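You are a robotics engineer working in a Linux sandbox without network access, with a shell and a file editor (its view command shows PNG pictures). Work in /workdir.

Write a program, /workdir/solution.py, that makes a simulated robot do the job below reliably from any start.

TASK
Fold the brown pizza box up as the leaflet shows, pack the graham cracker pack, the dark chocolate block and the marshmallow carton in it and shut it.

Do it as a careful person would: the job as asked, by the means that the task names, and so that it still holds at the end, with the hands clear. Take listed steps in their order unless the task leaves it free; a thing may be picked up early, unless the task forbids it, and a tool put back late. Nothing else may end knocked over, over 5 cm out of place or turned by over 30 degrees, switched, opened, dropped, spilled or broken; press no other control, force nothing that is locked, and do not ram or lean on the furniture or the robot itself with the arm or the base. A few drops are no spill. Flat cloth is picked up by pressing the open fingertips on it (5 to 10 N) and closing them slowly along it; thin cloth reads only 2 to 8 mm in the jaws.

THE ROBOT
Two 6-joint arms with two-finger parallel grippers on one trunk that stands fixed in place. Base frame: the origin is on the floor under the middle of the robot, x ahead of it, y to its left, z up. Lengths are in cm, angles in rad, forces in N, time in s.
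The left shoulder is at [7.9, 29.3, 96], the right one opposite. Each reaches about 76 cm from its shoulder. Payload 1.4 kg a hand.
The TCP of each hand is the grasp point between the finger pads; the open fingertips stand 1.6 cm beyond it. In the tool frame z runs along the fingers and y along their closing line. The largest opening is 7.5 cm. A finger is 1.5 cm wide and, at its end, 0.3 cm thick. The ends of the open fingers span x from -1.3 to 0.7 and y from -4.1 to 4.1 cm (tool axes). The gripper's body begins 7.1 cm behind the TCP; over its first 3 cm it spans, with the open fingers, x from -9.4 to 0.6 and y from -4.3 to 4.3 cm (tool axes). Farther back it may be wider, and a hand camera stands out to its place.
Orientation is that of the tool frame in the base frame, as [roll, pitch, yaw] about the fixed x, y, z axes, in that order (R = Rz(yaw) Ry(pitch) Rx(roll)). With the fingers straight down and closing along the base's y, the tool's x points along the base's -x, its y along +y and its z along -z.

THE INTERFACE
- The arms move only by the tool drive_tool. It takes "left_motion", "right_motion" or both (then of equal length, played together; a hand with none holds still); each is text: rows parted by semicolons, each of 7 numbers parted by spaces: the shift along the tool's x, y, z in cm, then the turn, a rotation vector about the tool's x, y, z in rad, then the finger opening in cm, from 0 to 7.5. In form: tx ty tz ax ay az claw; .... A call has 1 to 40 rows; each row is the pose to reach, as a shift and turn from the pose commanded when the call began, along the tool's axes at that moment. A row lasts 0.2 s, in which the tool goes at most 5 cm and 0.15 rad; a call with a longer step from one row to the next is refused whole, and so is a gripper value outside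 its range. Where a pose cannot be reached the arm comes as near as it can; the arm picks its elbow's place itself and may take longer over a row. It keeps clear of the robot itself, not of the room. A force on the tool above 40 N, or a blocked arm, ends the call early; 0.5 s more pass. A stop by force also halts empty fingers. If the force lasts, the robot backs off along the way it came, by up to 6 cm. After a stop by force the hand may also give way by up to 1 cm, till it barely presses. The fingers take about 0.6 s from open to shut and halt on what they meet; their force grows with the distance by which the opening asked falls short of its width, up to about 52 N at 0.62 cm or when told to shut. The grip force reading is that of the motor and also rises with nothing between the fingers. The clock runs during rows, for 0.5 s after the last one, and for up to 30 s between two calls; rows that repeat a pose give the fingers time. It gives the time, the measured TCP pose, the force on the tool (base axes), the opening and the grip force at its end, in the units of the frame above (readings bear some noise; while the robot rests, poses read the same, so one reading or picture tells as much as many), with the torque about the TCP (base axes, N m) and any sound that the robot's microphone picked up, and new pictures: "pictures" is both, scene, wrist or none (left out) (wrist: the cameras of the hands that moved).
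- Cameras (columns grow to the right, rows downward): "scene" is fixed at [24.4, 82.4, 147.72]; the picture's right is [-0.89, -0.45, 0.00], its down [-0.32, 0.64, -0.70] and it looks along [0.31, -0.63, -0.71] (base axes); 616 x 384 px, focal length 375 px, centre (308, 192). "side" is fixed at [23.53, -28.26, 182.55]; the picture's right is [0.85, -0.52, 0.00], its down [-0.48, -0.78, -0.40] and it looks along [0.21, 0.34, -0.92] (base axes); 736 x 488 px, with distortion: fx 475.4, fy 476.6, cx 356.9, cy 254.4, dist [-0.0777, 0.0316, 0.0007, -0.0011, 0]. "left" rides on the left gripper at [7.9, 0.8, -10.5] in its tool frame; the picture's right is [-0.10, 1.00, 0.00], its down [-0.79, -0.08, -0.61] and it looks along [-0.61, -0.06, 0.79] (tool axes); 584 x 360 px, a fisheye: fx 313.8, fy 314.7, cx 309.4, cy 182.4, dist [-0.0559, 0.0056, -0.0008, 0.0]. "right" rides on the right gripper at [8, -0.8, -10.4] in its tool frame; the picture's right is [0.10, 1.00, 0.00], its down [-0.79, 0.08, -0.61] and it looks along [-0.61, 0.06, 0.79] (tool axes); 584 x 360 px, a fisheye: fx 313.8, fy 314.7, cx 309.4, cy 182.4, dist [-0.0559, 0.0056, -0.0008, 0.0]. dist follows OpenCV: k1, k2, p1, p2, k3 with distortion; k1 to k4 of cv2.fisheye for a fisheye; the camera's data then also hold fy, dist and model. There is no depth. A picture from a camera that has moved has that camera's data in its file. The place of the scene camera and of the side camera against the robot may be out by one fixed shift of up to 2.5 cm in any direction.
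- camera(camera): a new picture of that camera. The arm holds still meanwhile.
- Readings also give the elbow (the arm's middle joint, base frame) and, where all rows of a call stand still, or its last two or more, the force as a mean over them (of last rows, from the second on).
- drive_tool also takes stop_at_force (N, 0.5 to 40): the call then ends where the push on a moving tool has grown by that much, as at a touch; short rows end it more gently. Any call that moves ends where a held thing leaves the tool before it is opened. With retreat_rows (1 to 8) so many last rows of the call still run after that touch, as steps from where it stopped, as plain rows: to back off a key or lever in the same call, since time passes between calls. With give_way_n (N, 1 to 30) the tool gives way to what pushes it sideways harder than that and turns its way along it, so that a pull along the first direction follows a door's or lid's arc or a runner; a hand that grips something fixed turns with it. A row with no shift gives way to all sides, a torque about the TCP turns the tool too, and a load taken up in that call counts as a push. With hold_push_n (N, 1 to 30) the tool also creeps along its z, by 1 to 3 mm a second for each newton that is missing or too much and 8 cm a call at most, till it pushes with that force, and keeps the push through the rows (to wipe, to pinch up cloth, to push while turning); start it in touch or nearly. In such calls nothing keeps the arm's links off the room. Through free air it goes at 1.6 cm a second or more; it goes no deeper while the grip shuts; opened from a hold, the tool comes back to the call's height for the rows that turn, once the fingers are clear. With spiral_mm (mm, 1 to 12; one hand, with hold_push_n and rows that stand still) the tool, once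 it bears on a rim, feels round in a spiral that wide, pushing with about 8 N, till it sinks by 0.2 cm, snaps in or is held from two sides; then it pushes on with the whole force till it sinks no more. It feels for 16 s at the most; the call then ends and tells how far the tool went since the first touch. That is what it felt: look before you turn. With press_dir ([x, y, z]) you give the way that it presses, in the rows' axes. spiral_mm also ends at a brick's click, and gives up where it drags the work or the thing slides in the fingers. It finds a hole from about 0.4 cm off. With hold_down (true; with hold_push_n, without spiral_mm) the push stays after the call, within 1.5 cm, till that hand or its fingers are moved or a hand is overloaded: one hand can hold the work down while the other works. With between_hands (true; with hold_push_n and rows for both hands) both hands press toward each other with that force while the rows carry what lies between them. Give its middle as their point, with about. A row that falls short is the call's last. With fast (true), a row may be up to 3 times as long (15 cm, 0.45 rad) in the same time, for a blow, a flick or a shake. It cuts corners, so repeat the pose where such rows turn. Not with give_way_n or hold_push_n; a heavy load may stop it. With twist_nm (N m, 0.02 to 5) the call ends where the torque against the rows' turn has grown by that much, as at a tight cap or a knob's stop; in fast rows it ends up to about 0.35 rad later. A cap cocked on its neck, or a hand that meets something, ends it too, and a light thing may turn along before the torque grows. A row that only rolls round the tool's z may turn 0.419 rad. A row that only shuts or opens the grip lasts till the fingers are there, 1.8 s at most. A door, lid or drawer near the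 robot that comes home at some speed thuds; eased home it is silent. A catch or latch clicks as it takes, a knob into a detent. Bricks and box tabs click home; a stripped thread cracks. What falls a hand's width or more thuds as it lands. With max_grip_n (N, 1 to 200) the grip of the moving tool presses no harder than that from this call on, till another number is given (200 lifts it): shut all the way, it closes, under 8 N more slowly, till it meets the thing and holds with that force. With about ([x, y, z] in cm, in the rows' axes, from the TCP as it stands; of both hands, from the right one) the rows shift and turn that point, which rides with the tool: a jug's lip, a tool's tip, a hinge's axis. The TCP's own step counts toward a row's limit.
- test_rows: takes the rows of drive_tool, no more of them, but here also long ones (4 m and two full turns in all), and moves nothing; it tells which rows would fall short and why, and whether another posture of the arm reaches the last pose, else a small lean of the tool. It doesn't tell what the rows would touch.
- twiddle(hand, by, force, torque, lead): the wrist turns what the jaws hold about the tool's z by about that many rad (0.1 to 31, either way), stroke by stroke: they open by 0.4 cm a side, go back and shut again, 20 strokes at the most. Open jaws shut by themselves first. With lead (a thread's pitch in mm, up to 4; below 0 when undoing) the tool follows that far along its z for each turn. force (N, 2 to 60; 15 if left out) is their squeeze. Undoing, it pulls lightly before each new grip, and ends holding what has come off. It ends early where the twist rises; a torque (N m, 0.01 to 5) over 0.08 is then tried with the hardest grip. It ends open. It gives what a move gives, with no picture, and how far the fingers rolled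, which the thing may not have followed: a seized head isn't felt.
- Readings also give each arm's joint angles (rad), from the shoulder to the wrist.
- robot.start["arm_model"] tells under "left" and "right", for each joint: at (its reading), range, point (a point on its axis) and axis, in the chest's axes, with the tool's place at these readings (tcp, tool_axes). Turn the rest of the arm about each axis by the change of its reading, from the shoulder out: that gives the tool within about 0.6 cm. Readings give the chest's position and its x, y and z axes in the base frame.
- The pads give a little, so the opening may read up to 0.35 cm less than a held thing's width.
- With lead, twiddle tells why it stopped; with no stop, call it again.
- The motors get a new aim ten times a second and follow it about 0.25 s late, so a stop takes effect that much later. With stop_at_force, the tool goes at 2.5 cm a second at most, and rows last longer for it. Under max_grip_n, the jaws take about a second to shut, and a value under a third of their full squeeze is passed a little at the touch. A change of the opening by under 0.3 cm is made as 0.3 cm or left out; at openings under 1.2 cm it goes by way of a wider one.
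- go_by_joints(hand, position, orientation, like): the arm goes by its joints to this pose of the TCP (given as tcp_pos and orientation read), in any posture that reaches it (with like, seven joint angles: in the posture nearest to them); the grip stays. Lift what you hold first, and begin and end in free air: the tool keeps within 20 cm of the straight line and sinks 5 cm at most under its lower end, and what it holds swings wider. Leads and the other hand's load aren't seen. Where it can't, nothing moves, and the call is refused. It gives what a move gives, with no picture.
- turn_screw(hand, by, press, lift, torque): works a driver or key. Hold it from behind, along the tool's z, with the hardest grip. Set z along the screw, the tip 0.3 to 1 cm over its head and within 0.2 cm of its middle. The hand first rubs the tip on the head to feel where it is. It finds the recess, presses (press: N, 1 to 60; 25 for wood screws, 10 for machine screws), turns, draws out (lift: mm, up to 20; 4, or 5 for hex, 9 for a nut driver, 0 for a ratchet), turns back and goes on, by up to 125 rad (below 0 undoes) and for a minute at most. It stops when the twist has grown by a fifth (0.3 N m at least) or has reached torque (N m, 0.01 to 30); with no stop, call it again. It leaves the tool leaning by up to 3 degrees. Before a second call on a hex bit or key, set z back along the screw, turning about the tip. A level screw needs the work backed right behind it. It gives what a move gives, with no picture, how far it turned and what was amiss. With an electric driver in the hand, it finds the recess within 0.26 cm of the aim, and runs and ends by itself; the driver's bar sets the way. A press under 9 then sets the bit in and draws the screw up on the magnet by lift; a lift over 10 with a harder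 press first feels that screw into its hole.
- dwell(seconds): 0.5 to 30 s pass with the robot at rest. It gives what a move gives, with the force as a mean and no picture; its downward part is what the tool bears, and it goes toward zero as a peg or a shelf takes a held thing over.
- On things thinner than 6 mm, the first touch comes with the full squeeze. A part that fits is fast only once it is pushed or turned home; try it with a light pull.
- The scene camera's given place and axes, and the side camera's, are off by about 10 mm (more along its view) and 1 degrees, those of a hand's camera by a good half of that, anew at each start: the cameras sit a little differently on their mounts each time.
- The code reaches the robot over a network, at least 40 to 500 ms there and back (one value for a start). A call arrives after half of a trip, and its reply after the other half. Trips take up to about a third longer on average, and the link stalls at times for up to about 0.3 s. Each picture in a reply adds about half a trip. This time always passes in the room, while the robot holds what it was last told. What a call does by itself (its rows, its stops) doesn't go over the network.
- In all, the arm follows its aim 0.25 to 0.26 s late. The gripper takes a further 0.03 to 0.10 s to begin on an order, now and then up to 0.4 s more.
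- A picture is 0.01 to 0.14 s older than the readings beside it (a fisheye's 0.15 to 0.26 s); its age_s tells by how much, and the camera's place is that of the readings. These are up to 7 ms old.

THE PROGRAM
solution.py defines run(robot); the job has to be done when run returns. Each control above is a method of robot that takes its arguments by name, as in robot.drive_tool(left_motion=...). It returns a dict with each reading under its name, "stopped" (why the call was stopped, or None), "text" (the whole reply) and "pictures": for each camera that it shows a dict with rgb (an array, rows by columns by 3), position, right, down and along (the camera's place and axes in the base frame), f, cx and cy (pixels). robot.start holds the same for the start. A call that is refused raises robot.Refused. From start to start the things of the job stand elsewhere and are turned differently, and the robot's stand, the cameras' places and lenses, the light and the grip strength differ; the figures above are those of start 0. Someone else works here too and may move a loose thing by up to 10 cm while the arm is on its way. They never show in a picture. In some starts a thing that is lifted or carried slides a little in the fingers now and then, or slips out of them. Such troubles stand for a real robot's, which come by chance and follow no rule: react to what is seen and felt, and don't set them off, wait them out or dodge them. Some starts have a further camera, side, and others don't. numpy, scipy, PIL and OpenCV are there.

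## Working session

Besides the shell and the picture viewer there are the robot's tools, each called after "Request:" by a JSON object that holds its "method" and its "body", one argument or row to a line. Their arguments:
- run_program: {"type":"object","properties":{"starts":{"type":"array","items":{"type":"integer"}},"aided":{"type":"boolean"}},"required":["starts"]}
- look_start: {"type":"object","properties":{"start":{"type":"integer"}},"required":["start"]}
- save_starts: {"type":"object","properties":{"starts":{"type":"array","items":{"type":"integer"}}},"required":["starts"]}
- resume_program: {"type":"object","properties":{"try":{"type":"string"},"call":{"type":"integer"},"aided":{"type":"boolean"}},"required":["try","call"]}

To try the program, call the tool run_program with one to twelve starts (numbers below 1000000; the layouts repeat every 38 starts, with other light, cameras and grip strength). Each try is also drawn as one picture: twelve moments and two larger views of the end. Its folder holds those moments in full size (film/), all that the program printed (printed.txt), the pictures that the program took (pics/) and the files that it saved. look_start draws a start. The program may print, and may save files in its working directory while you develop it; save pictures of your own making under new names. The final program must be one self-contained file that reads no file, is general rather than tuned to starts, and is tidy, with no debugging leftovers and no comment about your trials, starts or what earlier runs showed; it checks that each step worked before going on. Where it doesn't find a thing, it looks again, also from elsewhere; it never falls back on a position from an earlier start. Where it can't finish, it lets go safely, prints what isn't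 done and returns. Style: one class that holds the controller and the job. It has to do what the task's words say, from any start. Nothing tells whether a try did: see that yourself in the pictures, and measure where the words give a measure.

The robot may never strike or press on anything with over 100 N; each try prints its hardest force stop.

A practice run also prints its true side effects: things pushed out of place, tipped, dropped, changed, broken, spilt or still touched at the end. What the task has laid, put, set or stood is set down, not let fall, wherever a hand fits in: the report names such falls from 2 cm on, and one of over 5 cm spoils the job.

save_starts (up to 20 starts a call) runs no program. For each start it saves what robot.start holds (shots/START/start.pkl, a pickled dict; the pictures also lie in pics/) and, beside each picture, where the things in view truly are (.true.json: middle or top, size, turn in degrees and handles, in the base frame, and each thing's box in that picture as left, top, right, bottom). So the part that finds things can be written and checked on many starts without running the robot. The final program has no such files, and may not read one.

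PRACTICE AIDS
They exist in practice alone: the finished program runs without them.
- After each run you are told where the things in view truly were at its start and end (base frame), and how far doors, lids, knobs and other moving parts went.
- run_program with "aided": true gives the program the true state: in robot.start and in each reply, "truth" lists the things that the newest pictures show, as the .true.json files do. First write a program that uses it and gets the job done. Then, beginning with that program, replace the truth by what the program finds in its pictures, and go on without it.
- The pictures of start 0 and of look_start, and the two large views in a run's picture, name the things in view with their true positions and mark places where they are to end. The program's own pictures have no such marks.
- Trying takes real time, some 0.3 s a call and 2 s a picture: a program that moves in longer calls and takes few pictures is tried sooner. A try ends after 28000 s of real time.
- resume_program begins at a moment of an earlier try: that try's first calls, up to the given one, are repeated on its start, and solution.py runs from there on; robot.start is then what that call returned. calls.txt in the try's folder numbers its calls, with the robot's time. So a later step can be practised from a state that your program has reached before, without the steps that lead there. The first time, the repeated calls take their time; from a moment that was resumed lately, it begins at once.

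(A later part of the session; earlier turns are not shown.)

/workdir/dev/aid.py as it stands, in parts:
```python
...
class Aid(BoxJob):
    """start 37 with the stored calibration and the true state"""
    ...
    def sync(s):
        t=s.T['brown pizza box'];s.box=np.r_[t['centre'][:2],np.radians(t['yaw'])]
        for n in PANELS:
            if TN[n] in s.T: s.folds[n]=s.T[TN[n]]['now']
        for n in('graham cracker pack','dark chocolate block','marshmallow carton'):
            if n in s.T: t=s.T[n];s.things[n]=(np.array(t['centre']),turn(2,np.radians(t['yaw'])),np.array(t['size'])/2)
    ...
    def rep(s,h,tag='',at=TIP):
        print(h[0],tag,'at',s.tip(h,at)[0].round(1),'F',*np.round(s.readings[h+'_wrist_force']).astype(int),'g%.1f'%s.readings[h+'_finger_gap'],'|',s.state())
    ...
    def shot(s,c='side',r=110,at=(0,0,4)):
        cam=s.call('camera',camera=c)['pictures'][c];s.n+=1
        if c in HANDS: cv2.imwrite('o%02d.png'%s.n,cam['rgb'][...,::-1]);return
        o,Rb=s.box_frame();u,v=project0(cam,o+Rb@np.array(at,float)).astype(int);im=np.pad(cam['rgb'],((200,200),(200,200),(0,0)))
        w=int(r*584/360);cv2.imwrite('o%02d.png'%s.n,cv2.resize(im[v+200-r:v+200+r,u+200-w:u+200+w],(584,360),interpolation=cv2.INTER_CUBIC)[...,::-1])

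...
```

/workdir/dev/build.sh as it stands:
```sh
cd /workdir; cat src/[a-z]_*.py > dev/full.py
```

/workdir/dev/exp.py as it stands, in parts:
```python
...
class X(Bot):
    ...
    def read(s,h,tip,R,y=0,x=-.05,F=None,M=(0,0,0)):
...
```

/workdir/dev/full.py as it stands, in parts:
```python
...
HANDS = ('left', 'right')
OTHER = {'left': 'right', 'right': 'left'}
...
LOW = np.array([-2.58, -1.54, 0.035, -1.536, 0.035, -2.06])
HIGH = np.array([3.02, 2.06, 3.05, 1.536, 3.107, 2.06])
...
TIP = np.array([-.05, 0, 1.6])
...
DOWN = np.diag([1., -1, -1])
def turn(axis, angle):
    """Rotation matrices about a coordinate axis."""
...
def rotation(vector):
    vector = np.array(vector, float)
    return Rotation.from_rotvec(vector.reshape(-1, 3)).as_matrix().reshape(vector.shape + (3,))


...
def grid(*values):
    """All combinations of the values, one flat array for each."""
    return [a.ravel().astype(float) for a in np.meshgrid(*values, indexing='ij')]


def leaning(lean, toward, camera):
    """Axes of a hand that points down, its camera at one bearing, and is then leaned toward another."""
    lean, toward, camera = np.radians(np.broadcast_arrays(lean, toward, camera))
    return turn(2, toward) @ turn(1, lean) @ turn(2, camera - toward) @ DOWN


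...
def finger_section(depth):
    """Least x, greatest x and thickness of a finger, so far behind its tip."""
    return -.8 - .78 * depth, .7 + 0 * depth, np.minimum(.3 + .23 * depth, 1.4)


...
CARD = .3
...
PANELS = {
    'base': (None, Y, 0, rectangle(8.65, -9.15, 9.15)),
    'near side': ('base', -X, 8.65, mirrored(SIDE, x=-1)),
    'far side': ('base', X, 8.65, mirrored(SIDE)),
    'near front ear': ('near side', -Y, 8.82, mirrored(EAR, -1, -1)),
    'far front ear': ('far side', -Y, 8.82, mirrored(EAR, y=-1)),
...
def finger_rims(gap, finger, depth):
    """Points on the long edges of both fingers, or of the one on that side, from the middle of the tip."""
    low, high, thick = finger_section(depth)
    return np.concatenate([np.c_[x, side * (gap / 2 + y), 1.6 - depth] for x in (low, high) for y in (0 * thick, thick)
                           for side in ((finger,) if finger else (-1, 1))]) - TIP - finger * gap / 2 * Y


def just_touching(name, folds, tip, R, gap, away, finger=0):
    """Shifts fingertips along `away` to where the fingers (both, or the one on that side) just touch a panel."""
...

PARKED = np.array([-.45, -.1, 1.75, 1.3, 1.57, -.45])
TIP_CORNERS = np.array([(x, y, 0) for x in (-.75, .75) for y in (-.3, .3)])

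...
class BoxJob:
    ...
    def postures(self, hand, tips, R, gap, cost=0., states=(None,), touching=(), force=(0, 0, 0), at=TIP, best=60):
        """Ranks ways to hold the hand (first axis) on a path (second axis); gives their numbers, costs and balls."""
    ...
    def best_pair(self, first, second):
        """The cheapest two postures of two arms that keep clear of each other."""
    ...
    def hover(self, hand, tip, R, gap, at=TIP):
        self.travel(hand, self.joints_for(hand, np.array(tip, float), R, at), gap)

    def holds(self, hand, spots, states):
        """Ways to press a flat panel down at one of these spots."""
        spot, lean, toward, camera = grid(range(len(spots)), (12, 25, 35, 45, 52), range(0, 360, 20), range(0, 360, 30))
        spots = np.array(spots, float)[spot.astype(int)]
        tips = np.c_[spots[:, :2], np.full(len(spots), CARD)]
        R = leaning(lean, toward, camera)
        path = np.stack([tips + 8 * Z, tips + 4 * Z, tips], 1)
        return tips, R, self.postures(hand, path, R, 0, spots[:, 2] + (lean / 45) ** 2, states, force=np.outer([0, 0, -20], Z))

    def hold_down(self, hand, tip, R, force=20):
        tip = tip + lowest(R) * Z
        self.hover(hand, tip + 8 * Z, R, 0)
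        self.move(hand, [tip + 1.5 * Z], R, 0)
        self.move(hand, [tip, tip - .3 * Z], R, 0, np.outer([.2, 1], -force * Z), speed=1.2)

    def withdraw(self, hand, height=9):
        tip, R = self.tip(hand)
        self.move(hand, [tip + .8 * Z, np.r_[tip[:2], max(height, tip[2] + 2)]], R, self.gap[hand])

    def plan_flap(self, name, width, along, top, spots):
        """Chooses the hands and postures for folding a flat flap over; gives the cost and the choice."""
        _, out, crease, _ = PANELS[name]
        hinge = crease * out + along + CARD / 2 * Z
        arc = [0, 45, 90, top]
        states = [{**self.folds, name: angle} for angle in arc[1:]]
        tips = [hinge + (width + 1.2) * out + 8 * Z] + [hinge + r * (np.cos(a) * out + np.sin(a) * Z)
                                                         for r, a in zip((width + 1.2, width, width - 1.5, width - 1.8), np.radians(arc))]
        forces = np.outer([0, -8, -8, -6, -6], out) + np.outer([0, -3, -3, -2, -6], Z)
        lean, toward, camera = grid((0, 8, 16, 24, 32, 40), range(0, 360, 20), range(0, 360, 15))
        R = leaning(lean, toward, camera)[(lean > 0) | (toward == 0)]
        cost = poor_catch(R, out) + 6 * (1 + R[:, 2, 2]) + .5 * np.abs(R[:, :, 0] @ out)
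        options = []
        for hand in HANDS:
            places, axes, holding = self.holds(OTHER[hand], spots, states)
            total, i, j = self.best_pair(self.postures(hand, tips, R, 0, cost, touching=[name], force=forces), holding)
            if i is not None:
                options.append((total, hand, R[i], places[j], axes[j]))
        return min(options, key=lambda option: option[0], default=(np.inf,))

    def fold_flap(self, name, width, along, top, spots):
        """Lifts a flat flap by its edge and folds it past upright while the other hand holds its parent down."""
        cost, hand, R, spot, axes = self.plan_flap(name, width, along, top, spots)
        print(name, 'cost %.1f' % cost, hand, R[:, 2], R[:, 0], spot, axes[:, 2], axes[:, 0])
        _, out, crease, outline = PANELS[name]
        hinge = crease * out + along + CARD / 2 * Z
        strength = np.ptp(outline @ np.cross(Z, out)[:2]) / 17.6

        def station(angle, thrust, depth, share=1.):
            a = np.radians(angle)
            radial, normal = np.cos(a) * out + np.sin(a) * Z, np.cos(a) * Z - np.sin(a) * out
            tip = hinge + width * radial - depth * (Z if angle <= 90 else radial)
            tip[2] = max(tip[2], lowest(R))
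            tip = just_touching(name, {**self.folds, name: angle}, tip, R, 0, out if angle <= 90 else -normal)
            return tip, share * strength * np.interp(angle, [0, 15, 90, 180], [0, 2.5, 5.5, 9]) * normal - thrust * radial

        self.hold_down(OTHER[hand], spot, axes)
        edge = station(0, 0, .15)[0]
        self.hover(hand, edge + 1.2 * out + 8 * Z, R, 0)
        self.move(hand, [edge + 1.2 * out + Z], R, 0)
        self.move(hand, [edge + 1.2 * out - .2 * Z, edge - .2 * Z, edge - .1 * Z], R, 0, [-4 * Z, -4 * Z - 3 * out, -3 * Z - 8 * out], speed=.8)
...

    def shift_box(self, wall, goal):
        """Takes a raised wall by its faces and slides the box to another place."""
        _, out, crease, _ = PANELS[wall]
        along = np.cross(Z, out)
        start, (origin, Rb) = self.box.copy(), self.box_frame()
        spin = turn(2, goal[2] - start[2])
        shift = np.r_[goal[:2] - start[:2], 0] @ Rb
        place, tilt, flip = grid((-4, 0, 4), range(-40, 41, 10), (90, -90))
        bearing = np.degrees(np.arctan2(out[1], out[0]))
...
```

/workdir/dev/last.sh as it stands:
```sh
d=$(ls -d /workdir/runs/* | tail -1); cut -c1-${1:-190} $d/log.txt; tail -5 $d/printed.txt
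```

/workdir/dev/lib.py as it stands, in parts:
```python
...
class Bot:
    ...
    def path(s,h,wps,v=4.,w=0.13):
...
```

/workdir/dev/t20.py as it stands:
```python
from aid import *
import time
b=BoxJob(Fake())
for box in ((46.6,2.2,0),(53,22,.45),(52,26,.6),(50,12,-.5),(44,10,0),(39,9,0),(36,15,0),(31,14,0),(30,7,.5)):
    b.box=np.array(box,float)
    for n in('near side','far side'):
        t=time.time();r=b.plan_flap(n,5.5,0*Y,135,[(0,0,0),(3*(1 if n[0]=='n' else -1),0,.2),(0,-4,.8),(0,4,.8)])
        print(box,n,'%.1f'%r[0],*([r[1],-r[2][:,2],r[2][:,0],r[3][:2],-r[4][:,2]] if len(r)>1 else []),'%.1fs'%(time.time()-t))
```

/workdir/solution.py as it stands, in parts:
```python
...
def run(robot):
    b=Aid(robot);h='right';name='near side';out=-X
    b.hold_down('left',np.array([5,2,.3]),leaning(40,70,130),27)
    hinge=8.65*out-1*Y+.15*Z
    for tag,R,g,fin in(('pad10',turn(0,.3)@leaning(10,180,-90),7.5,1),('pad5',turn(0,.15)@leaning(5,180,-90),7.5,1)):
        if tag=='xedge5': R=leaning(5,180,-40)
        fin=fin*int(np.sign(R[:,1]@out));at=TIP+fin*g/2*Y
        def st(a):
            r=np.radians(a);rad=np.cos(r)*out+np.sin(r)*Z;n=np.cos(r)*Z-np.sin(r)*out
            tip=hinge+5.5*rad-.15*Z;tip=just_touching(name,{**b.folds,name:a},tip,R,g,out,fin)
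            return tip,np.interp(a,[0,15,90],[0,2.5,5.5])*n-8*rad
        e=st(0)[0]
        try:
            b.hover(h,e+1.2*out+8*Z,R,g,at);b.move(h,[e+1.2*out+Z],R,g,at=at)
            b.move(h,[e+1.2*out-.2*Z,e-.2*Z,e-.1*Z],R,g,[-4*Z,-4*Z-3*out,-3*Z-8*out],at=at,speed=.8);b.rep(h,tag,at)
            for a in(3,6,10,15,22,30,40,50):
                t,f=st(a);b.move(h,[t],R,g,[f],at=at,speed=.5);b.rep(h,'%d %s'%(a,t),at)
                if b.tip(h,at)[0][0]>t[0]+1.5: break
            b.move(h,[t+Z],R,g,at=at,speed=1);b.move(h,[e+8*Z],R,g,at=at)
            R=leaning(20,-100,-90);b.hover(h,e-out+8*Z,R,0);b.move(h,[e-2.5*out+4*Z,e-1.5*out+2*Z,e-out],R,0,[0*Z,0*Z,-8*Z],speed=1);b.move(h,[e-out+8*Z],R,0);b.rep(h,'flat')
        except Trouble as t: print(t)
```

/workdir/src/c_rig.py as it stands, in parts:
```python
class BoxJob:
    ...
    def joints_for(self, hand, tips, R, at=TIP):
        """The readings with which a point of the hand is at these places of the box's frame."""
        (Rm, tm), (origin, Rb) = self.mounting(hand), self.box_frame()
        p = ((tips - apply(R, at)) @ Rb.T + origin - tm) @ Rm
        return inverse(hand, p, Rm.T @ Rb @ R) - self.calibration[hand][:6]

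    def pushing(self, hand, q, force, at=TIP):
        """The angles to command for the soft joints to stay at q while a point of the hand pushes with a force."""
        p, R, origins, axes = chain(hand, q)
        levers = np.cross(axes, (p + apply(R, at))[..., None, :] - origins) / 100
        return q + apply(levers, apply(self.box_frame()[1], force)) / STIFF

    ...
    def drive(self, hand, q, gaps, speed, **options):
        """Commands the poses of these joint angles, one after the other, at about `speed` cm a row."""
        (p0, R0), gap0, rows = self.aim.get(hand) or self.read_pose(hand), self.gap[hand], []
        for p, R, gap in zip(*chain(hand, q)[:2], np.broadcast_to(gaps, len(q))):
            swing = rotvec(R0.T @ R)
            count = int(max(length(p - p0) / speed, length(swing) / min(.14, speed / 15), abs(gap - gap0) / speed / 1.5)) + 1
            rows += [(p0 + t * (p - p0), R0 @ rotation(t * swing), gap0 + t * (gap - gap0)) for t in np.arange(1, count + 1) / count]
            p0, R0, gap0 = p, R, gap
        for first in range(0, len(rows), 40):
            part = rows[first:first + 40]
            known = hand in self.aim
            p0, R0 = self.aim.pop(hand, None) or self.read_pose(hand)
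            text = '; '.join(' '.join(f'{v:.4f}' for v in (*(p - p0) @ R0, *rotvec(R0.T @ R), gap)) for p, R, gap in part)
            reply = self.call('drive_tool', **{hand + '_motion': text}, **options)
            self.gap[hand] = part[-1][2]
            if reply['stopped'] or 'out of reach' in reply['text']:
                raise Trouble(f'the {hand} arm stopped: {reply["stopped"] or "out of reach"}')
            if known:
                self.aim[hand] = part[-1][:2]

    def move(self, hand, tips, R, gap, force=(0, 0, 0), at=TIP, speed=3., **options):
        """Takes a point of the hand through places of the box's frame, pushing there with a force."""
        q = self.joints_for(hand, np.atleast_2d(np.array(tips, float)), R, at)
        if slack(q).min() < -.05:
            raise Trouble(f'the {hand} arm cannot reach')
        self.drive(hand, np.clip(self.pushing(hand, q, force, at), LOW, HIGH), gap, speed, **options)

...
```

Request:
{"method": "run_program", "body": {
  "starts": [37],
  "aided": true
}}

```text
start 37: the program ran to its end; ended at 55 s after 32 calls; force stops 0; side effects: snack box is still touched; picture: runs/024_start37/film.png
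truly, at the start (base frame, cm): brown pizza box middle [46.6, 2.2, 74.1], turned 2.0 degrees; graham cracker pack middle [22.1, -27.0, 75.1], turned -92.0 degrees; brown pizza box inside top [46.6, 2.4, 74.3], turned 2.0 degrees; dark chocolate block middle [40.6, -22.0, 74.8], turned -162.0 degrees; marshmallow carton middle [40.9, -37.2, 75.3], turned -142.0 degrees; brown pizza box left side middle [35.2, 1.8, 74.1], turned to -0.0 degrees (shut 90.0, open 0.0); brown pizza box left front ear middle [35.6, -9.9, 74.1], turned to -0.0 degrees (shut 90.0, open 0.0); brown pizza box left back ear middle [34.9, 13.6, 74.1], turned to 0.0 degrees (shut 90.0, open 0.0); brown pizza box front wall middle [47.0, -9.7, 74.1], turned to -0.0 degrees (shut 90.0, open 0.0); brown pizza box wall top middle [47.1, -12.8, 74.1], turned to -0.0 degrees (shut 90.0, open 0.0); brown pizza box inner wall middle [47.2, -15.9, 74.1], turned to -0.0 degrees (shut 90.0, open 0.0); brown pizza box back wall middle [46.3, 14.1, 74.1], turned to -0.0 degrees (shut 90.0, open 0.0); brown pizza box left lid wing middle [35.6, 25.5, 74.1], turned to 0.0 degrees (shut 90.0, open 0.0); brown pizza box right side middle [58.1, 2.5, 74.1], turned to -0.0 degrees (shut 90.0, open 0.0); brown pizza box right front ear middle [58.4, -9.2, 74.1], turned to -0.0 degrees (shut 90.0, open 0.0); brown pizza box lid middle [46.0, 25.5, 74.1], turned to 0.0 degrees (shut 90.0, open 0.0)
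truly, at the end (base frame, cm): brown pizza box middle [47.7, 2.3, 74.1], turned 4.0 degrees; graham cracker pack middle [22.1, -27.0, 75.1], turned -92.0 degrees; brown pizza box inside top [47.7, 2.5, 74.3], turned 4.0 degrees; dark chocolate block middle [40.7, -22.1, 74.8], turned -164.0 degrees; marshmallow carton middle [40.9, -37.2, 75.3], turned -142.0 degrees; brown pizza box left side middle [36.3, 1.6, 74.2], turned to 1.0 degrees (shut 90.0, open 0.0); brown pizza box back wall middle [46.9, 14.3, 74.2], turned to 0.0 degrees (shut 90.0, open 0.0); brown pizza box right side middle [59.1, 3.1, 74.2], turned to 0.0 degrees (shut 90.0, open 0.0); brown pizza box right back ear middle [58.3, 14.8, 74.2], turned to 0.1 degrees (shut 90.0, open 0.0); brown pizza box left front ear middle [37.1, -10.1, 74.2], turned to 0.1 degrees (shut 90.0, open 0.0); brown pizza box left back ear middle [35.5, 13.3, 74.2], turned to 0.1 degrees (shut 90.0, open 0.0); brown pizza box front wall middle [48.5, -9.6, 74.2], turned to 0.0 degrees (shut 90.0, open 0.0); brown pizza box right front ear middle [59.8, -8.6, 74.2], turned to 0.0 degrees (shut 90.0, open 0.0); brown pizza box lid middle [46.1, 25.6, 74.2], turned to -0.0 degrees (shut 90.0, open 0.0); brown pizza box wall top middle [48.7, -12.6, 74.2], turned to 0.0 degrees (shut 90.0, open 0.0); brown pizza box right lid wing middle [56.4, 26.7, 74.2], turned to 0.0 degrees (shut 90.0, open 0.0)
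truly, parts that move: brown pizza box left side turns from 90 (shut) to 0 (open) degrees: -0 at the start, -0 to 2.7 on the way, 1 at the end; brown pizza box left front ear turns from 90 (shut) to 0 (open) degrees: -0 at the start, -0 to 0.1 on the way, 0.1 at the end; brown pizza box left back ear turns from 90 (shut) to 0 (open) degrees: 0 at the start, 0 to 0.1 on the way, 0.1 at the end; brown pizza box front wall turns from 90 (shut) to 0 (open) degrees: -0 at the start, -0 to 0.1 on the way, 0 at the end; brown pizza box wall top turns from 90 (shut) to 0 (open) degrees: -0 at the start, -0 to -0 on the way, 0 at the end; brown pizza box inner wall turns from 90 (shut) to 0 (open) degrees: -0 at the start, -0 to -0 on the way, 0 at the end; brown pizza box back wall turns from 90 (shut) to 0 (open) degrees: -0 at the start, -0 to -0 on the way, 0 at the end; brown pizza box left lid wing turns from 90 (shut) to 0 (open) degrees: 0 at the start, 0 to 0 on the way, 0 at the end
```

```bash
cd /workdir; bash dev/last.sh
```

```text
r back15 at [-13.6  -2.2   0.1] F -5 4 2 g0.0 | 47.0 2.2 y2 t0 
r 3 [-14.39  -2.     0.29] at [-9.  -0.7  2.7] F 0 -1 0 g0.0 | 47.5 2.3 y3 t0 
   >> right hand out of reach, approached as far as the arm can: row 3 (row 3: the arm would meet the other arm; short by 0.6 cm and 0.087 rad)
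r STOP at [-13.8  -1.9   7.8] F -6 -6 0 g0.0 | 47.5 2.3 y3 t0 
q left [-0.04  0.05 -0.1   0.1  -0.08 -0.03]
the right arm stopped: out of reach
r xedge5 at [-9.7 -1.   1.4] F -3 -4 0 g0.0 | 47.5 2.3 y3 t0 
r 3 [-14.89  -2.     0.29] at [-9.  -0.6  2.7] F -1 0 -3 g0.0 | 47.5 2.3 y3 t0 
   >> right hand out of reach, approached as far as the arm can: row 7 (row 7: the arm would meet the other arm; short by 0.2 cm and 0.157 rad)
r STOP at [-14.   -2.1   8. ] F -2 -2 0 g0.0 | 47.5 2.3 y3 t0 
q left [-0.02  0.04 -0.06  0.04 -0.01  0.15]
the right arm stopped: out of reach
r back0 at [-13.2  -2.1  -0. ] F -6 0 2 g0.0 | 47.5 2.3 y3 t0 
r 3 [-14.49  -2.     0.29] at [-13.1  -2.1   0.2] F -2 5 -1 g0.0 | 47.5 2.3 y3 t0 ns=1
r 6 [-14.42  -2.     0.57] at [-13.   -2.1   0.4] F -8 -2 -3 g0.0 | 47.5 2.3 y3 t0 ns=3
r 10 [-14.37  -2.     0.96] at [-8.7 -1.   1.8] F 1 2 -2 g0.0 | 47.7 2.4 y4 t0 ns=1
   >> right hand out of reach, approached as far as the arm can: row 2 (row 2: the arm would meet the other arm; short by 1.1 cm and 0.0 rad)
r STOP at [-14.4  -2.2   4.6] F -1 -1 -1 g0.0 | 47.7 2.3 y4 t0 ns=1
q left [ 0.   -0.06 -0.05  0.1  -0.    0.  ]
the right arm stopped: out of reach
go_by_joints was refused: it found no way there; nothing moved
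```

```bash
cd /workdir; python3 - <<'E'
s=open('solution.py').read()
s=s.replace("np.array([3,3,.3]),leaning(35,85,170))","np.array([5,2,.3]),leaning(40,70,130),27)").replace("8.65*out-2*Y","8.65*out-1*Y")
s=s.replace("(('back15',leaning(15,180,-90),0,0),('xedge5',leaning(5,180,0),0,0),('back0',leaning(0,180,-90),0,0),('pad10',leaning(10,180,-90),7.5,1))","(('pad10',turn(0,.3)@leaning(10,180,-90),7.5,1),('pad5',turn(0,.15)@leaning(5,180,-90),7.5,1))")
s=s.replace("-10*rad","-8*rad").replace("-3*Z-10*out","-3*Z-8*out").replace("(3,6,10,15,22,30)","(3,6,10,15,22,30,40,50)")
s=s.replace("        except Trouble","        except Trouble")
s=s.replace("R=leaning(0,0,-90);b.hover","R=leaning(20,-100,-90);b.hover").replace("b.move(h,[e-out+3*Z,e-out]","b.move(h,[e-2.5*out+4*Z,e-1.5*out+2*Z,e-out]").replace("[0*Z,-8*Z]","[0*Z,0*Z,-8*Z]")
open('solution.py','w').write(s)
E
```

```text
(no output)
```

Request:
{"method": "run_program", "body": {
  "starts": [37],
  "aided": true
}}

```text
start 37: the program crashed; ended at 7 s after 4 calls; force stops 0; side effects: none; picture: runs/025_start37/film.png
truly, at the start (base frame, cm): brown pizza box middle [46.6, 2.2, 74.1], turned 2.0 degrees; graham cracker pack middle [22.1, -27.0, 75.1], turned -92.0 degrees; brown pizza box inside top [46.6, 2.4, 74.3], turned 2.0 degrees; dark chocolate block middle [40.6, -22.0, 74.8], turned -162.0 degrees; marshmallow carton middle [40.9, -37.2, 75.3], turned -142.0 degrees; brown pizza box left side middle [35.2, 1.8, 74.1], turned to -0.0 degrees (shut 90.0, open 0.0); brown pizza box left front ear middle [35.6, -9.9, 74.1], turned to -0.0 degrees (shut 90.0, open 0.0); brown pizza box left back ear middle [34.9, 13.6, 74.1], turned to 0.0 degrees (shut 90.0, open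 0.0); brown pizza box front wall middle [47.0, -9.7, 74.1], turned to -0.0 degrees (shut 90.0, open 0.0); brown pizza box wall top middle [47.1, -12.8, 74.1], turned to -0.0 degrees (shut 90.0, open 0.0); brown pizza box inner wall middle [47.2, -15.9, 74.1], turned to -0.0 degrees (shut 90.0, open 0.0); brown pizza box back wall middle [46.3, 14.1, 74.1], turned to -0.0 degrees (shut 90.0, open 0.0); brown pizza box left lid wing middle [35.6, 25.5, 74.1], turned to 0.0 degrees (shut 90.0, open 0.0); brown pizza box right side middle [58.1, 2.5, 74.1], turned to -0.0 degrees (shut 90.0, open 0.0); brown pizza box right front ear middle [58.4, -9.2, 74.1], turned to -0.0 degrees (shut 90.0, open 0.0); brown pizza box lid middle [46.0, 25.5, 74.1], turned to 0.0 degrees (shut 90.0, open 0.0)
truly, at the end (base frame, cm): brown pizza box middle [46.6, 2.2, 74.1], turned 2.0 degrees; graham cracker pack middle [22.1, -27.0, 75.1], turned -92.0 degrees; brown pizza box inside top [46.6, 2.4, 74.3], turned 2.0 degrees; dark chocolate block middle [40.6, -22.0, 74.8], turned -162.0 degrees; marshmallow carton middle [40.9, -37.2, 75.3], turned -142.0 degrees; brown pizza box left front ear middle [35.6, -9.9, 74.1], turned to -0.0 degrees (shut 90.0, open 0.0); brown pizza box inner wall middle [47.2, -15.9, 74.1], turned to -0.0 degrees (shut 90.0, open 0.0); brown pizza box wall top middle [47.1, -12.8, 74.1], turned to -0.0 degrees (shut 90.0, open 0.0); brown pizza box front wall middle [47.0, -9.7, 74.1], turned to -0.0 degrees (shut 90.0, open 0.0); brown pizza box left side middle [35.2, 1.8, 74.1], turned to -0.0 degrees (shut 90.0, open 0.0); brown pizza box right front ear middle [58.4, -9.2, 74.1], turned to -0.0 degrees (shut 90.0, open 0.0)
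truly, parts that move: brown pizza box left side turns from 90 (shut) to 0 (open) degrees: -0 at the start, -0 to -0 on the way, -0 at the end; brown pizza box left front ear turns from 90 (shut) to 0 (open) degrees: -0 at the start, -0 to -0 on the way, -0 at the end; brown pizza box left back ear turns from 90 (shut) to 0 (open) degrees: 0 at the start, 0 to 0 on the way, 0 at the end; brown pizza box front wall turns from 90 (shut) to 0 (open) degrees: -0 at the start, -0 to -0 on the way, -0 at the end; brown pizza box wall top turns from 90 (shut) to 0 (open) degrees: -0 at the start, -0 to -0 on the way, -0 at the end; brown pizza box inner wall turns from 90 (shut) to 0 (open) degrees: -0 at the start, -0 to -0 on the way, -0 at the end; brown pizza box back wall turns from 90 (shut) to 0 (open) degrees: -0 at the start, -0 to -0 on the way, -0 at the end; brown pizza box left lid wing turns from 90 (shut) to 0 (open) degrees: 0 at the start, 0 to 0 on the way, 0 at the end
Traceback (most recent call last):
  File "solution.py", line 6, in run
    b.hold_down('left',np.array([5,2,.3]),leaning(40,70,130),27)
    ~~~~~~~~~~~^^^^^^^^^^^^^^^^^^^^^^^^^^^^^^^^^^^^^^^^^^^^^^^^^
  File "/workdir/dev/full.py", line 466, in hold_down
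    self.move(hand, [tip + 1.5 * Z], R, 0)
    ~~~~~~~~~^^^^^^^^^^^^^^^^^^^^^^^^^^^^^
  File "/workdir/dev/full.py", line 431, in move
    raise Trouble(f'the {hand} arm cannot reach')
full.Trouble: the left arm cannot reach
```

```bash
cd /workdir; bash dev/last.sh
```

```text
    self.move(hand, [tip + 1.5 * Z], R, 0)
    ~~~~~~~~~^^^^^^^^^^^^^^^^^^^^^^^^^^^^^
  File "/workdir/dev/full.py", line 431, in move
    raise Trouble(f'the {hand} arm cannot reach')
full.Trouble: the left arm cannot reach
```

```bash
cd /workdir; python3 - <<'E'
p='src/a_head.py';s=open(p).read()
a=s.index('TIP_CORNERS =')
s=s[:a]+'''

def pad(gap, finger):
    """The middle of the inner edge of one fingertip, in the tool's frame."""
    return TIP + (np.asarray(finger) * gap / 2)[..., None] * Y


def straddling(out, skew, roll, pitch, finger):
    """Axes of a hand with one finger on the side `out`: turned about the vertical, leaned outward, then toward its camera."""
    bearing = np.arctan2(out[1], out[0]) + np.radians(skew) + finger * np.pi / 2
    return turn(2, bearing) @ turn(0, finger * np.radians(roll)) @ turn(1, np.radians(pitch)) @ DOWN


def lowest(R, gap=0, finger=0):
    """How far the lowest corner of the shut fingertips, or of one finger, lies under their middle."""
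    return -(finger_rims(gap, finger, np.zeros(1)) @ R[2]).min()


def poor_catch(R, out):
    """A cost for a finger's pad that would ride over a flat edge, or hang over it, rather than catch it."""
    rims = np.array([(x, 0, -depth) for depth in (0, 4.) for x in finger_section(depth)[:2]]) @ np.swapaxes(R, -1, -2)
    lead, height = -(rims @ out), rims[..., 2]
    low = height[:, :2].argmin(1)
    rows = np.arange(len(R))
    lead, height = lead - lead[rows, low][:, None], height - height[rows, low][:, None]
    blunt = np.where(height[rows, 1 - low] > .08, lead[rows, 1 - low] - .3 * height[rows, 1 - low], 0)
    overhang = (lead[:, 2:] / np.maximum(height[:, 2:], .1)).max(1)
    return (10 * np.maximum(blunt, 0)) ** 2 + (np.maximum(overhang, 0) / .2) ** 2

'''
open(p,'w').write(s)
p='src/e_fold.py';s=open(p).read()
a=s.index("    def plan_flap");b=s.index("    def shift_box")
s=s[:a]+'''    def plan_flap(self, name, width, along, top, spots):
        """Chooses the hands and postures for folding a flat flap over; gives the cost and the choice."""
        _, out, crease, _ = PANELS[name]
        hinge = crease * out + along + CARD / 2 * Z
        arc = [0, 45, 90, top]
        states = [{**self.folds, name: angle} for angle in arc[1:]]
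        tips = [hinge + (width + 1.2) * out + 8 * Z] + [hinge + r * (np.cos(a) * out + np.sin(a) * Z)
                                                         for r, a in zip((width + 1.2, width, width - 1.5, width - 1.8), np.radians(arc))]
        forces = np.outer([0, -8, -8, -6, -6], out) + np.outer([0, -3, -3, -2, -6], Z)
        skew, roll, pitch, finger = grid(range(-30, 31, 10), (7, 12, 20), range(-20, 46, 5), (1, -1))
        R = straddling(out, skew, roll, pitch, finger)
        cost = poor_catch(R, out) + (pitch / 35) ** 2 + (skew / 30) ** 2 + ((roll - 12) / 8) ** 2
        options = []
        for hand in HANDS:
            places, axes, holding = self.holds(OTHER[hand], spots, states)
            lifting = self.postures(hand, tips, R, LIFT_GAP, cost, touching=[name], force=forces, at=pad(LIFT_GAP, finger)[:, None])
            total, i, j = self.best_pair(lifting, holding)
            if i is not None:
                options.append((total, hand, R[i], finger[i], places[j], axes[j], (skew[i], roll[i], pitch[i])))
        return min(options, key=lambda option: option[0], default=(np.inf,))

    def fold_flap(self, name, width, along, top, spots):
        """Lifts a flat flap by its edge and folds it past upright while the other hand holds its parent down."""
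        cost, hand, R, finger, spot, axes, info = self.plan_flap(name, width, along, top, spots)
        print(name, 'cost %.1f' % cost, hand, finger, np.array(info), spot, -axes[:, 2], axes[:, 0])
        _, out, crease, outline = PANELS[name]
        hinge = crease * out + along + CARD / 2 * Z
        strength = np.ptp(outline @ np.cross(Z, out)[:2]) / 17.6
        gap, at = LIFT_GAP, pad(LIFT_GAP, finger)

        def station(angle, thrust, depth, share=1.):
            a = np.radians(angle)
            radial, normal = np.cos(a) * out + np.sin(a) * Z, np.cos(a) * Z - np.sin(a) * out
            tip = hinge + width * radial - depth * (Z if angle <= 90 else radial)
            tip[2] += max(0, 1 - angle / 90) * lowest(R, gap, finger)
            tip = just_touching(name, {**self.folds, name: angle}, tip, R, gap, out if angle <= 90 else -normal, finger)
            return tip, share * strength * np.interp(angle, [0, 15, 90, 180], [0, 2.5, 5.5, 9]) * normal - thrust * radial

        self.hold_down(OTHER[hand], spot, axes, 27)
        edge = station(0, 0, .15)[0]
        self.hover(hand, edge + 1.2 * out + 8 * Z, R, gap, at)
        self.move(hand, [edge + 1.2 * out + Z], R, gap, at=at)
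        self.move(hand, [edge + 1.2 * out - .2 * Z, edge - .2 * Z, edge - .1 * Z], R, gap, [-4 * Z, -4 * Z - 3 * out, -3 * Z - 8 * out], at, .8)
        self.rep(hand, 'edge', at)
        for a in ((3, 8, .15), (7, 8, .15), (15, 8, .2), (30, 8, .3), (45, 7, .6), (60, 6, 1.3), (75, 4, 1.7), (90, 2, 1.8), (110, 1, 1.8), (top - 15, 0, 1.8), (top, 0, 1.8)):
            tip, force = station(*a)
            self.move(hand, [tip], R, gap, [force], at, .8)
            self.rep(hand, '%d %s' % (a[0], tip), at)
        self.shot()
        tips, forces = zip(*[station(angle, 0, 1.8, share) for angle, share in ((top - 15, .6), (top - 35, .3), (top * .6, .1), (top * .5, 0))])
        self.move(hand, tips, R, gap, forces, at, .6)
        self.move(hand, [tips[-1] + .5 * out + Z, tips[-1] + .5 * out + 6 * Z], R, gap, at=at)
        self.withdraw(OTHER[hand])
        self.rep(hand, 'done')

'''+s[b:]
s=s.replace("np.outer([0, 0, -20], Z)","np.outer([0, 0, -27], Z)")
open(p,'w').write(s)
p='src/a_head.py';s=open(p).read().replace("PARKED =","LIFT_GAP = 5.\nPARKED =");open(p,'w').write(s)
E
bash dev/build.sh; cat > solution.py <<'E'
import sys
sys.path.insert(0,'/workdir/dev')
from aid import *
def run(robot):
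    b=Aid(robot)
    b.fold_flap('near side',5.5,0*Y,135,[(3,0,0),(6,0,.3),(4,3,.5),(4,-3,.5)]);b.sync()
    if b.folds['near side']<50: return
    b.shift_box('near side',np.array([37,10,0.]));b.sync()
    b.fold_flap('far side',5.5,0*Y,135,[(-1,0,0),(-3,0,.2),(-2,-4,.5),(-2,4,.5)]);b.sync()
    b.shot()
E
cd dev; sed -i "s/\[r\[1\],-r\[2\]\[:,2\],r\[2\]\[:,0\],r\[3\]\[:2\],-r\[4\]\[:,2\]\]/[r[1],r[3],np.array(r[6]),r[4][:2],-r[5][:,2]]/; s/\[(0,0,0),(3\*(1 if n\[0\]=='n' else -1),0,.2),(0,-4,.8),(0,4,.8)\]/np.array([(3,0,0),(6,0,.3),(4,3,.5),(4,-3,.5)])*[1 if n[0]=='n' else -1,1,1]/" t20.py; python3 t20.py; python3 -c "
from full import *
for f in (1,-1): R=straddling(X,0,10,20,f);print(R.round(2), R@pad(5,f))"
```

```text
(46.6, 2.2, 0) near side 1.8 right 1.0 [-10.  12.  25.] [3. 0.] [0.21 0.37 0.91] 0.9s
(46.6, 2.2, 0) far side 7.3 left 1.0 [20.  7. 45.] [-3.  0.] [-0.4  -0.14  0.91] 0.3s
(53, 22, 0.45) near side 3.4 right 1.0 [-20.  20.  40.] [3. 0.] [0.1  0.56 0.82] 0.2s
(53, 22, 0.45) far side 4.7 left 1.0 [20.  7. 40.] [-3.  0.] [-0.54 -0.2   0.82] 0.2s
(52, 26, 0.6) near side 5.1 right 1.0 [-30.  20.  45.] [3. 0.] [0.07 0.42 0.91] 0.2s
(52, 26, 0.6) far side 3.0 left 1.0 [20. 12. 40.] [-6.  0.] [-0.54 -0.2   0.82] 0.3s
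(50, 12, -0.5) near side 1.0 left 1.0 [ 0. 12.  0.] [3. 0.] [ 0.12 -0.7   0.71] 0.7s
(50, 12, -0.5) far side 6.7 right -1.0 [-30.  20.  45.] [-3.  0.] [-0.32  0.27  0.91] 0.2s
(44, 10, 0) near side 2.2 left 1.0 [-10.  12. -15.] [6. 0.] [ 0.12 -0.7   0.71] 0.9s
(44, 10, 0) far side 2.7 left 1.0 [20. 12. 40.] [-3.  0.] [-0.44 -0.37  0.82] 0.3s
(39, 9, 0) near side 1.6 right 1.0 [-10.  12.  20.] [6. 0.] [0.16 0.13 0.98] 0.9s
(39, 9, 0) far side 1.0 left -1.0 [  0.   7. -15.] [-3.  0.] [-0.4  -0.14  0.91] 0.5s
(36, 15, 0) near side 3.2 left 1.0 [-10.   7. -20.] [ 4. -3.] [-0.07 -0.42  0.91] 0.9s
(36, 15, 0) far side 0.7 left -1.0 [  0.  12. -20.] [-3.  0.] [-0.21 -0.37  0.91] 0.6s
(31, 14, 0) near side 50.9 left 1.0 [-10.   7. -20.] [3. 0.] [ 0.1  -0.56  0.82] 0.9s
(31, 14, 0) far side 0.9 left -1.0 [-10.  12.   0.] [-3.  0.] [-0.32 -0.27  0.91] 0.7s
(30, 7, 0.5) near side 41.9 right 1.0 [20.  7. 45.] [3. 0.] [0.07 0.42 0.91] 0.9s
(30, 7, 0.5) far side 2.4 left 1.0 [10. 12.  5.] [-4. -3.] [-0.21  0.    0.98] 0.7s
[[-0.06  0.98 -0.16]
 [ 0.94 -0.   -0.34]
 [-0.34 -0.17 -0.93]] [ 2.20390748 -0.59421686 -1.89794577]
[[-0.06 -0.98 -0.16]
 [-0.94 -0.    0.34]
 [-0.34  0.17 -0.93]] [ 2.20390748  0.59421686 -1.89794577]
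```

Request:
{"method": "run_program", "body": {
  "starts": [37],
  "aided": true
}}

```text
start 37: the program ran to its end; ended at 45 s after 26 calls; force stops 0; side effects: none; picture: runs/026_start37/film.png
truly, at the start (base frame, cm): brown pizza box middle [46.6, 2.2, 74.1], turned 2.0 degrees; graham cracker pack middle [22.1, -27.0, 75.1], turned -92.0 degrees; brown pizza box inside top [46.6, 2.4, 74.3], turned 2.0 degrees; dark chocolate block middle [40.6, -22.0, 74.8], turned -162.0 degrees; marshmallow carton middle [40.9, -37.2, 75.3], turned -142.0 degrees; brown pizza box left side middle [35.2, 1.8, 74.1], turned to -0.0 degrees (shut 90.0, open 0.0); brown pizza box left front ear middle [35.6, -9.9, 74.1], turned to -0.0 degrees (shut 90.0, open 0.0); brown pizza box left back ear middle [34.9, 13.6, 74.1], turned to 0.0 degrees (shut 90.0, open 0.0); brown pizza box front wall middle [47.0, -9.7, 74.1], turned to -0.0 degrees (shut 90.0, open 0.0); brown pizza box wall top middle [47.1, -12.8, 74.1], turned to -0.0 degrees (shut 90.0, open 0.0); brown pizza box inner wall middle [47.2, -15.9, 74.1], turned to -0.0 degrees (shut 90.0, open 0.0); brown pizza box back wall middle [46.3, 14.1, 74.1], turned to -0.0 degrees (shut 90.0, open 0.0); brown pizza box left lid wing middle [35.6, 25.5, 74.1], turned to 0.0 degrees (shut 90.0, open 0.0); brown pizza box right side middle [58.1, 2.5, 74.1], turned to -0.0 degrees (shut 90.0, open 0.0); brown pizza box right front ear middle [58.4, -9.2, 74.1], turned to -0.0 degrees (shut 90.0, open 0.0); brown pizza box lid middle [46.0, 25.5, 74.1], turned to 0.0 degrees (shut 90.0, open 0.0)
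truly, at the end (base frame, cm): brown pizza box middle [46.7, 2.2, 74.2], turned 2.0 degrees; graham cracker pack middle [22.1, -27.0, 75.1], turned -92.0 degrees; brown pizza box inside top [46.7, 2.3, 74.3], turned 2.0 degrees; dark chocolate block middle [40.6, -22.0, 74.8], turned -162.0 degrees; marshmallow carton middle [40.9, -37.2, 75.3], turned -142.0 degrees; brown pizza box left side middle [35.2, 1.8, 74.2], turned to 0.0 degrees (shut 90.0, open 0.0); brown pizza box front wall middle [47.0, -9.7, 74.2], turned to 0.0 degrees (shut 90.0, open 0.0); brown pizza box right side middle [58.1, 2.5, 74.2], turned to 0.0 degrees (shut 90.0, open 0.0); brown pizza box left back ear middle [34.9, 13.6, 74.2], turned to 0.0 degrees (shut 90.0, open 0.0); brown pizza box wall top middle [47.1, -12.8, 74.2], turned to -0.0 degrees (shut 90.0, open 0.0); brown pizza box right front ear middle [58.4, -9.2, 74.2], turned to 0.0 degrees (shut 90.0, open 0.0); brown pizza box inner wall middle [47.2, -15.9, 74.2], turned to -0.0 degrees (shut 90.0, open 0.0); brown pizza box back wall middle [46.3, 14.1, 74.2], turned to 0.0 degrees (shut 90.0, open 0.0); brown pizza box left front ear middle [35.6, -9.9, 74.2], turned to 0.0 degrees (shut 90.0, open 0.0); brown pizza box right back ear middle [57.7, 14.3, 74.2], turned to 0.0 degrees (shut 90.0, open 0.0); brown pizza box left lid wing middle [35.6, 25.5, 74.2], turned to 0.0 degrees (shut 90.0, open 0.0)
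truly, parts that move: brown pizza box left side turns from 90 (shut) to 0 (open) degrees: -0 at the start, -0 to -0 on the way, 0 at the end; brown pizza box left front ear turns from 90 (shut) to 0 (open) degrees: -0 at the start, -0 to -0 on the way, 0 at the end; brown pizza box left back ear turns from 90 (shut) to 0 (open) degrees: 0 at the start, 0 to 0 on the way, 0 at the end; brown pizza box front wall turns from 90 (shut) to 0 (open) degrees: -0 at the start, -0 to -0 on the way, 0 at the end; brown pizza box wall top turns from 90 (shut) to 0 (open) degrees: -0 at the start, -0 to -0 on the way, -0 at the end; brown pizza box inner wall turns from 90 (shut) to 0 (open) degrees: -0 at the start, -0 to -0 on the way, -0 at the end; brown pizza box back wall turns from 90 (shut) to 0 (open) degrees: -0 at the start, -0 to -0 on the way, 0 at the end; brown pizza box left lid wing turns from 90 (shut) to 0 (open) degrees: 0 at the start, 0 to 0 on the way, 0 at the end
```

```bash
cd /workdir; bash dev/last.sh
```

```text
near side cost 2.6 left -1.0 [10.  7. 40.] [ 4.  -3.   0.3] [-0.21 -0.37  0.91] [-0.98  0.04 -0.21]
l edge at [-13.6   0.4   0.3] F -11 2 3 g5.1 | 46.7 2.2 y2 t0 
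l 3 [-14.09   0.     0.79] at [-8.3 -1.1  3.8] F 1 -1 1 g5.0 | 46.7 2.2 y2 t0 
l 7 [-14.06   0.     1.15] at [-7.7 -0.9  4.1] F 1 -1 0 g5.0 | 46.7 2.2 y2 t0 
l 15 [-13.91   0.     1.8 ] at [-7.4 -0.9  5. ] F -1 0 -2 g5.0 | 46.7 2.2 y2 t0 
l 30 [-13.36   0.     2.94] at [-7.1 -0.3  5.5] F 3 -4 -4 g5.0 | 46.7 2.2 y2 t0 
l 45 [-12.39   0.     3.7 ] at [-6.9  0.1  5.5] F -1 0 -2 g5.0 | 46.7 2.2 y2 t0 
l 60 [-11.45   0.     3.78] at [-6.8  0.4  5.2] F -3 3 0 g5.0 | 46.7 2.2 y2 t0 
l 75 [-10.12   0.     3.85] at [-6.   0.3  5.1] F -2 0 1 g5.0 | 46.7 2.2 y2 t0 
l 90 [-8.85  0.    3.85] at [-4.8  0.2  5.2] F -2 0 1 g5.0 | 46.7 2.2 y2 t0 
l 110 [-7.67  0.    3.73] at [-3.8  0.6  4.7] F -6 2 1 g5.0 | 46.7 2.2 y2 t0 
l 120 [-7.1   0.    3.53] at [-3.3  0.7  4.4] F -4 2 2 g5.0 | 46.7 2.2 y2 t0 
l 135 [-6.35  0.    3.08] at [-3.4  1.3  2.9] F 0 -1 1 g5.0 | 46.7 2.2 y2 t0 
l done at [-9.   0.7  9.5] F 0 0 -2 g5.0 | 46.7 2.2 y2 t0 
```

```bash
cd /workdir; python3 - <<'E'
p='src/e_fold.py';s=open(p).read()
a=s.index("    def plan_flap")
s=s[:a]+'''    def plan_start(self, name, width, places):
        """Chooses the hand and posture for squeezing a flat flap off the table; gives the cost and the choice."""
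        _, out, crease, _ = PANELS[name]
        place, skew, pitch, finger = grid(places, range(-20, 21, 10), range(-15, 36, 5), (1, -1))
        R = np.stack([straddling(out, skew, roll, pitch, finger) for roll in (2.5, 2.5, -25)], 1)
        pivot = (crease + width - 6.7) * out + place[:, None] * np.cross(Z, out) + CARD * Z
        path = np.stack([pivot + 7 * Z, pivot, pivot], 1)
        cost = poor_catch(R[:, 0], out) + (pitch / 20) ** 2 + (skew / 12) ** 2 + ((place - places[0]) / 8) ** 2
        options = []
        for hand in HANDS:
            numbers, costs, _ = self.postures(hand, path, R, 7.5, cost, force=np.outer([0, -28, -28], Z), at=pad(7, -finger)[:, None], best=2)
            options += [(cost, hand, pivot[i], skew[i], pitch[i], finger[i]) for i, cost in zip(numbers[:1], costs)]
        return min(options, key=lambda option: option[0], default=(np.inf,))

    def start_flap(self, name, width, places, force_=None):
        """One finger presses beside the crease, the other squeezes the flap's edge, and the hand rolls it up."""
        cost, hand, pivot, skew, pitch, finger = self.plan_start(name, width, places)
        if force_: skew, pitch = force_
        print(name, 'start %.1f' % cost, hand, pivot, skew, pitch, finger)
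        out = PANELS[name][1]
        R = straddling(out, skew, 2.4, pitch, finger)
        inner = pad(7.5, -finger)
        pivot = pivot + lowest(R, 7.5, -finger) * Z
        self.hover(hand, pivot + 7 * Z, R, 7.5, inner)
        self.move(hand, [pivot + Z], R, 7.5, at=inner)
        middle = pivot + R @ (TIP - inner)
        self.move(hand, [middle - .1 * Z, middle - .3 * Z], R, 7.5, [-4 * Z, -20 * Z], speed=1.2)
        for _ in range(2):
            middle, R = self.tip(hand)
            self.move(hand, [middle], R, 7.5, -20 * Z)
        self.rep(hand, 'level %.1f' % np.degrees(np.arcsin(-finger * R[2, 1])), inner)
        pivot, R = self.tip(hand, inner)
        self.press(hand, pivot, R, 7.5, 7.5, finger, 25, -2)
        self.press(hand, pivot, [R] * 5, 0, 6.8, finger, 27, -1, max_grip_n=14)
        gap = self.readings[hand + '_finger_gap']
        self.rep(hand, 'shut', pad(gap, -finger))
        pivot = self.tip(hand, pad(gap, -finger))[0]
        axis = np.cross(out, Z)
        rolls = np.array([2, 5, 10, 15, 20, 25.])
        self.press(hand, pivot, rotation(np.outer(np.radians(rolls), axis)) @ R, 0, gap, finger, 28, np.interp(rolls, [0, 12, 25], [0, 2, 3]))
        self.rep(hand, 'top %.1f' % np.degrees(np.arcsin(-finger * self.tip(hand)[1][2, 1])), pad(gap, -finger))
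        back = rotation(np.outer(np.radians([20, 15, 12]), axis)) @ R
        self.press(hand, pivot, back, 0, gap, finger, 26, np.array([2, .5, 0]))
        self.press(hand, pivot, back[[-1, -1]], 7.5, 7.5, finger, np.array([20, 0]), 0, max_grip_n=200)
        self.move(hand, [pivot + Z, pivot + 7 * Z], back[-1], 7.5, at=inner)
        self.rep(hand, 'left')

    def press(self, hand, pivot, R, order, gap, finger, down, up, **options):
        """Presses down with one fingertip, at the pivot, while the other, the outer one, lifts."""
        inner, outer = pad(gap, -finger), pad(gap, finger)
        q = self.joints_for(hand, pivot, np.reshape(R, (-1, 3, 3)), inner)
        aim = self.pushing(hand, q, -np.outer(down, Z), inner) + self.pushing(hand, q, np.outer(up, Z), outer) - q
        self.drive(hand, np.clip(aim, LOW, HIGH), order, .7, **options)

'''+s[a:]
s=s.replace("""        edge = station(0, 0, .15)[0]
""","""        first = self.folds[name]
        edge = station(first, 0, width * np.sin(np.radians(first)) - .1)[0]
""")
a=s.index("        self.move(hand, [edge + 1.2 * out - .2 * Z");b=s.index("            tip, force = station(*a)")
s=s[:a]+'''        self.move(hand, [edge + 1.2 * out, edge, edge], R, gap, [0 * Z, -2 * out, -6 * out], at, .8)
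        self.rep(hand, 'edge', at)
        for a in ((first + 8, 6, 1.1), (first + 18, 6, 1.1), (45, 6, 1.2), (60, 5, 1.5), (75, 3, 1.7), (90, 2, 1.8), (110, 1, 1.8), (top - 15, 0, 1.8), (top, 0, 1.8)):
'''+s[b:]
s=s.replace("self.hold_down(OTHER[hand], spot, axes, 27)","self.hold_down(OTHER[hand], spot, axes, 25)").replace("np.outer([0, -8, -8, -6, -6], out) + np.outer([0, -3, -3, -2, -6], Z)","np.outer([0, -6, -6, -6, -6], out) + np.outer([0, 0, -2, -2, -6], Z)")
s=s.replace("self.move(hand, [edge + 1.2 * out + Z], R, gap, at=at)\n        self.move(hand, [edge + 1.2 * out, edge, edge], R, gap, [0 * Z,","self.move(hand, [edge + 1.2 * out + Z], R, gap, at=at)\n        self.move(hand, [edge + 1.2 * out, edge, edge], R, gap, [0 * Z,")
s=s.replace("(7, 12, 20), range(-20, 46, 5)","(-5, 3, 12, 20), range(-20, 46, 5)").replace("((roll - 12) / 8) ** 2","((roll - 12) / 12) ** 2")
open(p,'w').write(s)
p='src/c_rig.py';s=open(p).read()
s=s.replace("abs(gap - gap0) / speed / 1.5)) + 1","min(4, abs(gap - gap0) / speed / 1.5))) + 1")
s=s.replace("gap0 + t * (gap - gap0)) for t","gap and gap0 + t * (gap - gap0)) for t")
open(p,'w').write(s)
E
bash dev/build.sh; cat > solution.py <<'E'
import sys
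sys.path.insert(0,'/workdir/dev')
from aid import *
def run(robot):
    b=Aid(robot)
    b.start_flap('near side',5.5,(0,-4,4));b.sync()
    if b.folds['near side']<8: return
    b.fold_flap('near side',5.5,0*Y,135,[(3,0,0),(6,0,.3),(4,3,.5),(4,-3,.5)]);b.sync()
    if b.folds['near side']<50: return
    b.shift_box('near side',np.array([37,10,0.]));b.sync()
    b.start_flap('far side',5.5,(0,-4,4));b.sync()
    if b.folds['far side']<8: return
    b.fold_flap('far side',5.5,0*Y,135,[(-1,0,0),(-3,0,.2),(-2,-4,.5),(-2,4,.5)]);b.sync()
    b.shot()
E
```

```text
(no output)
```

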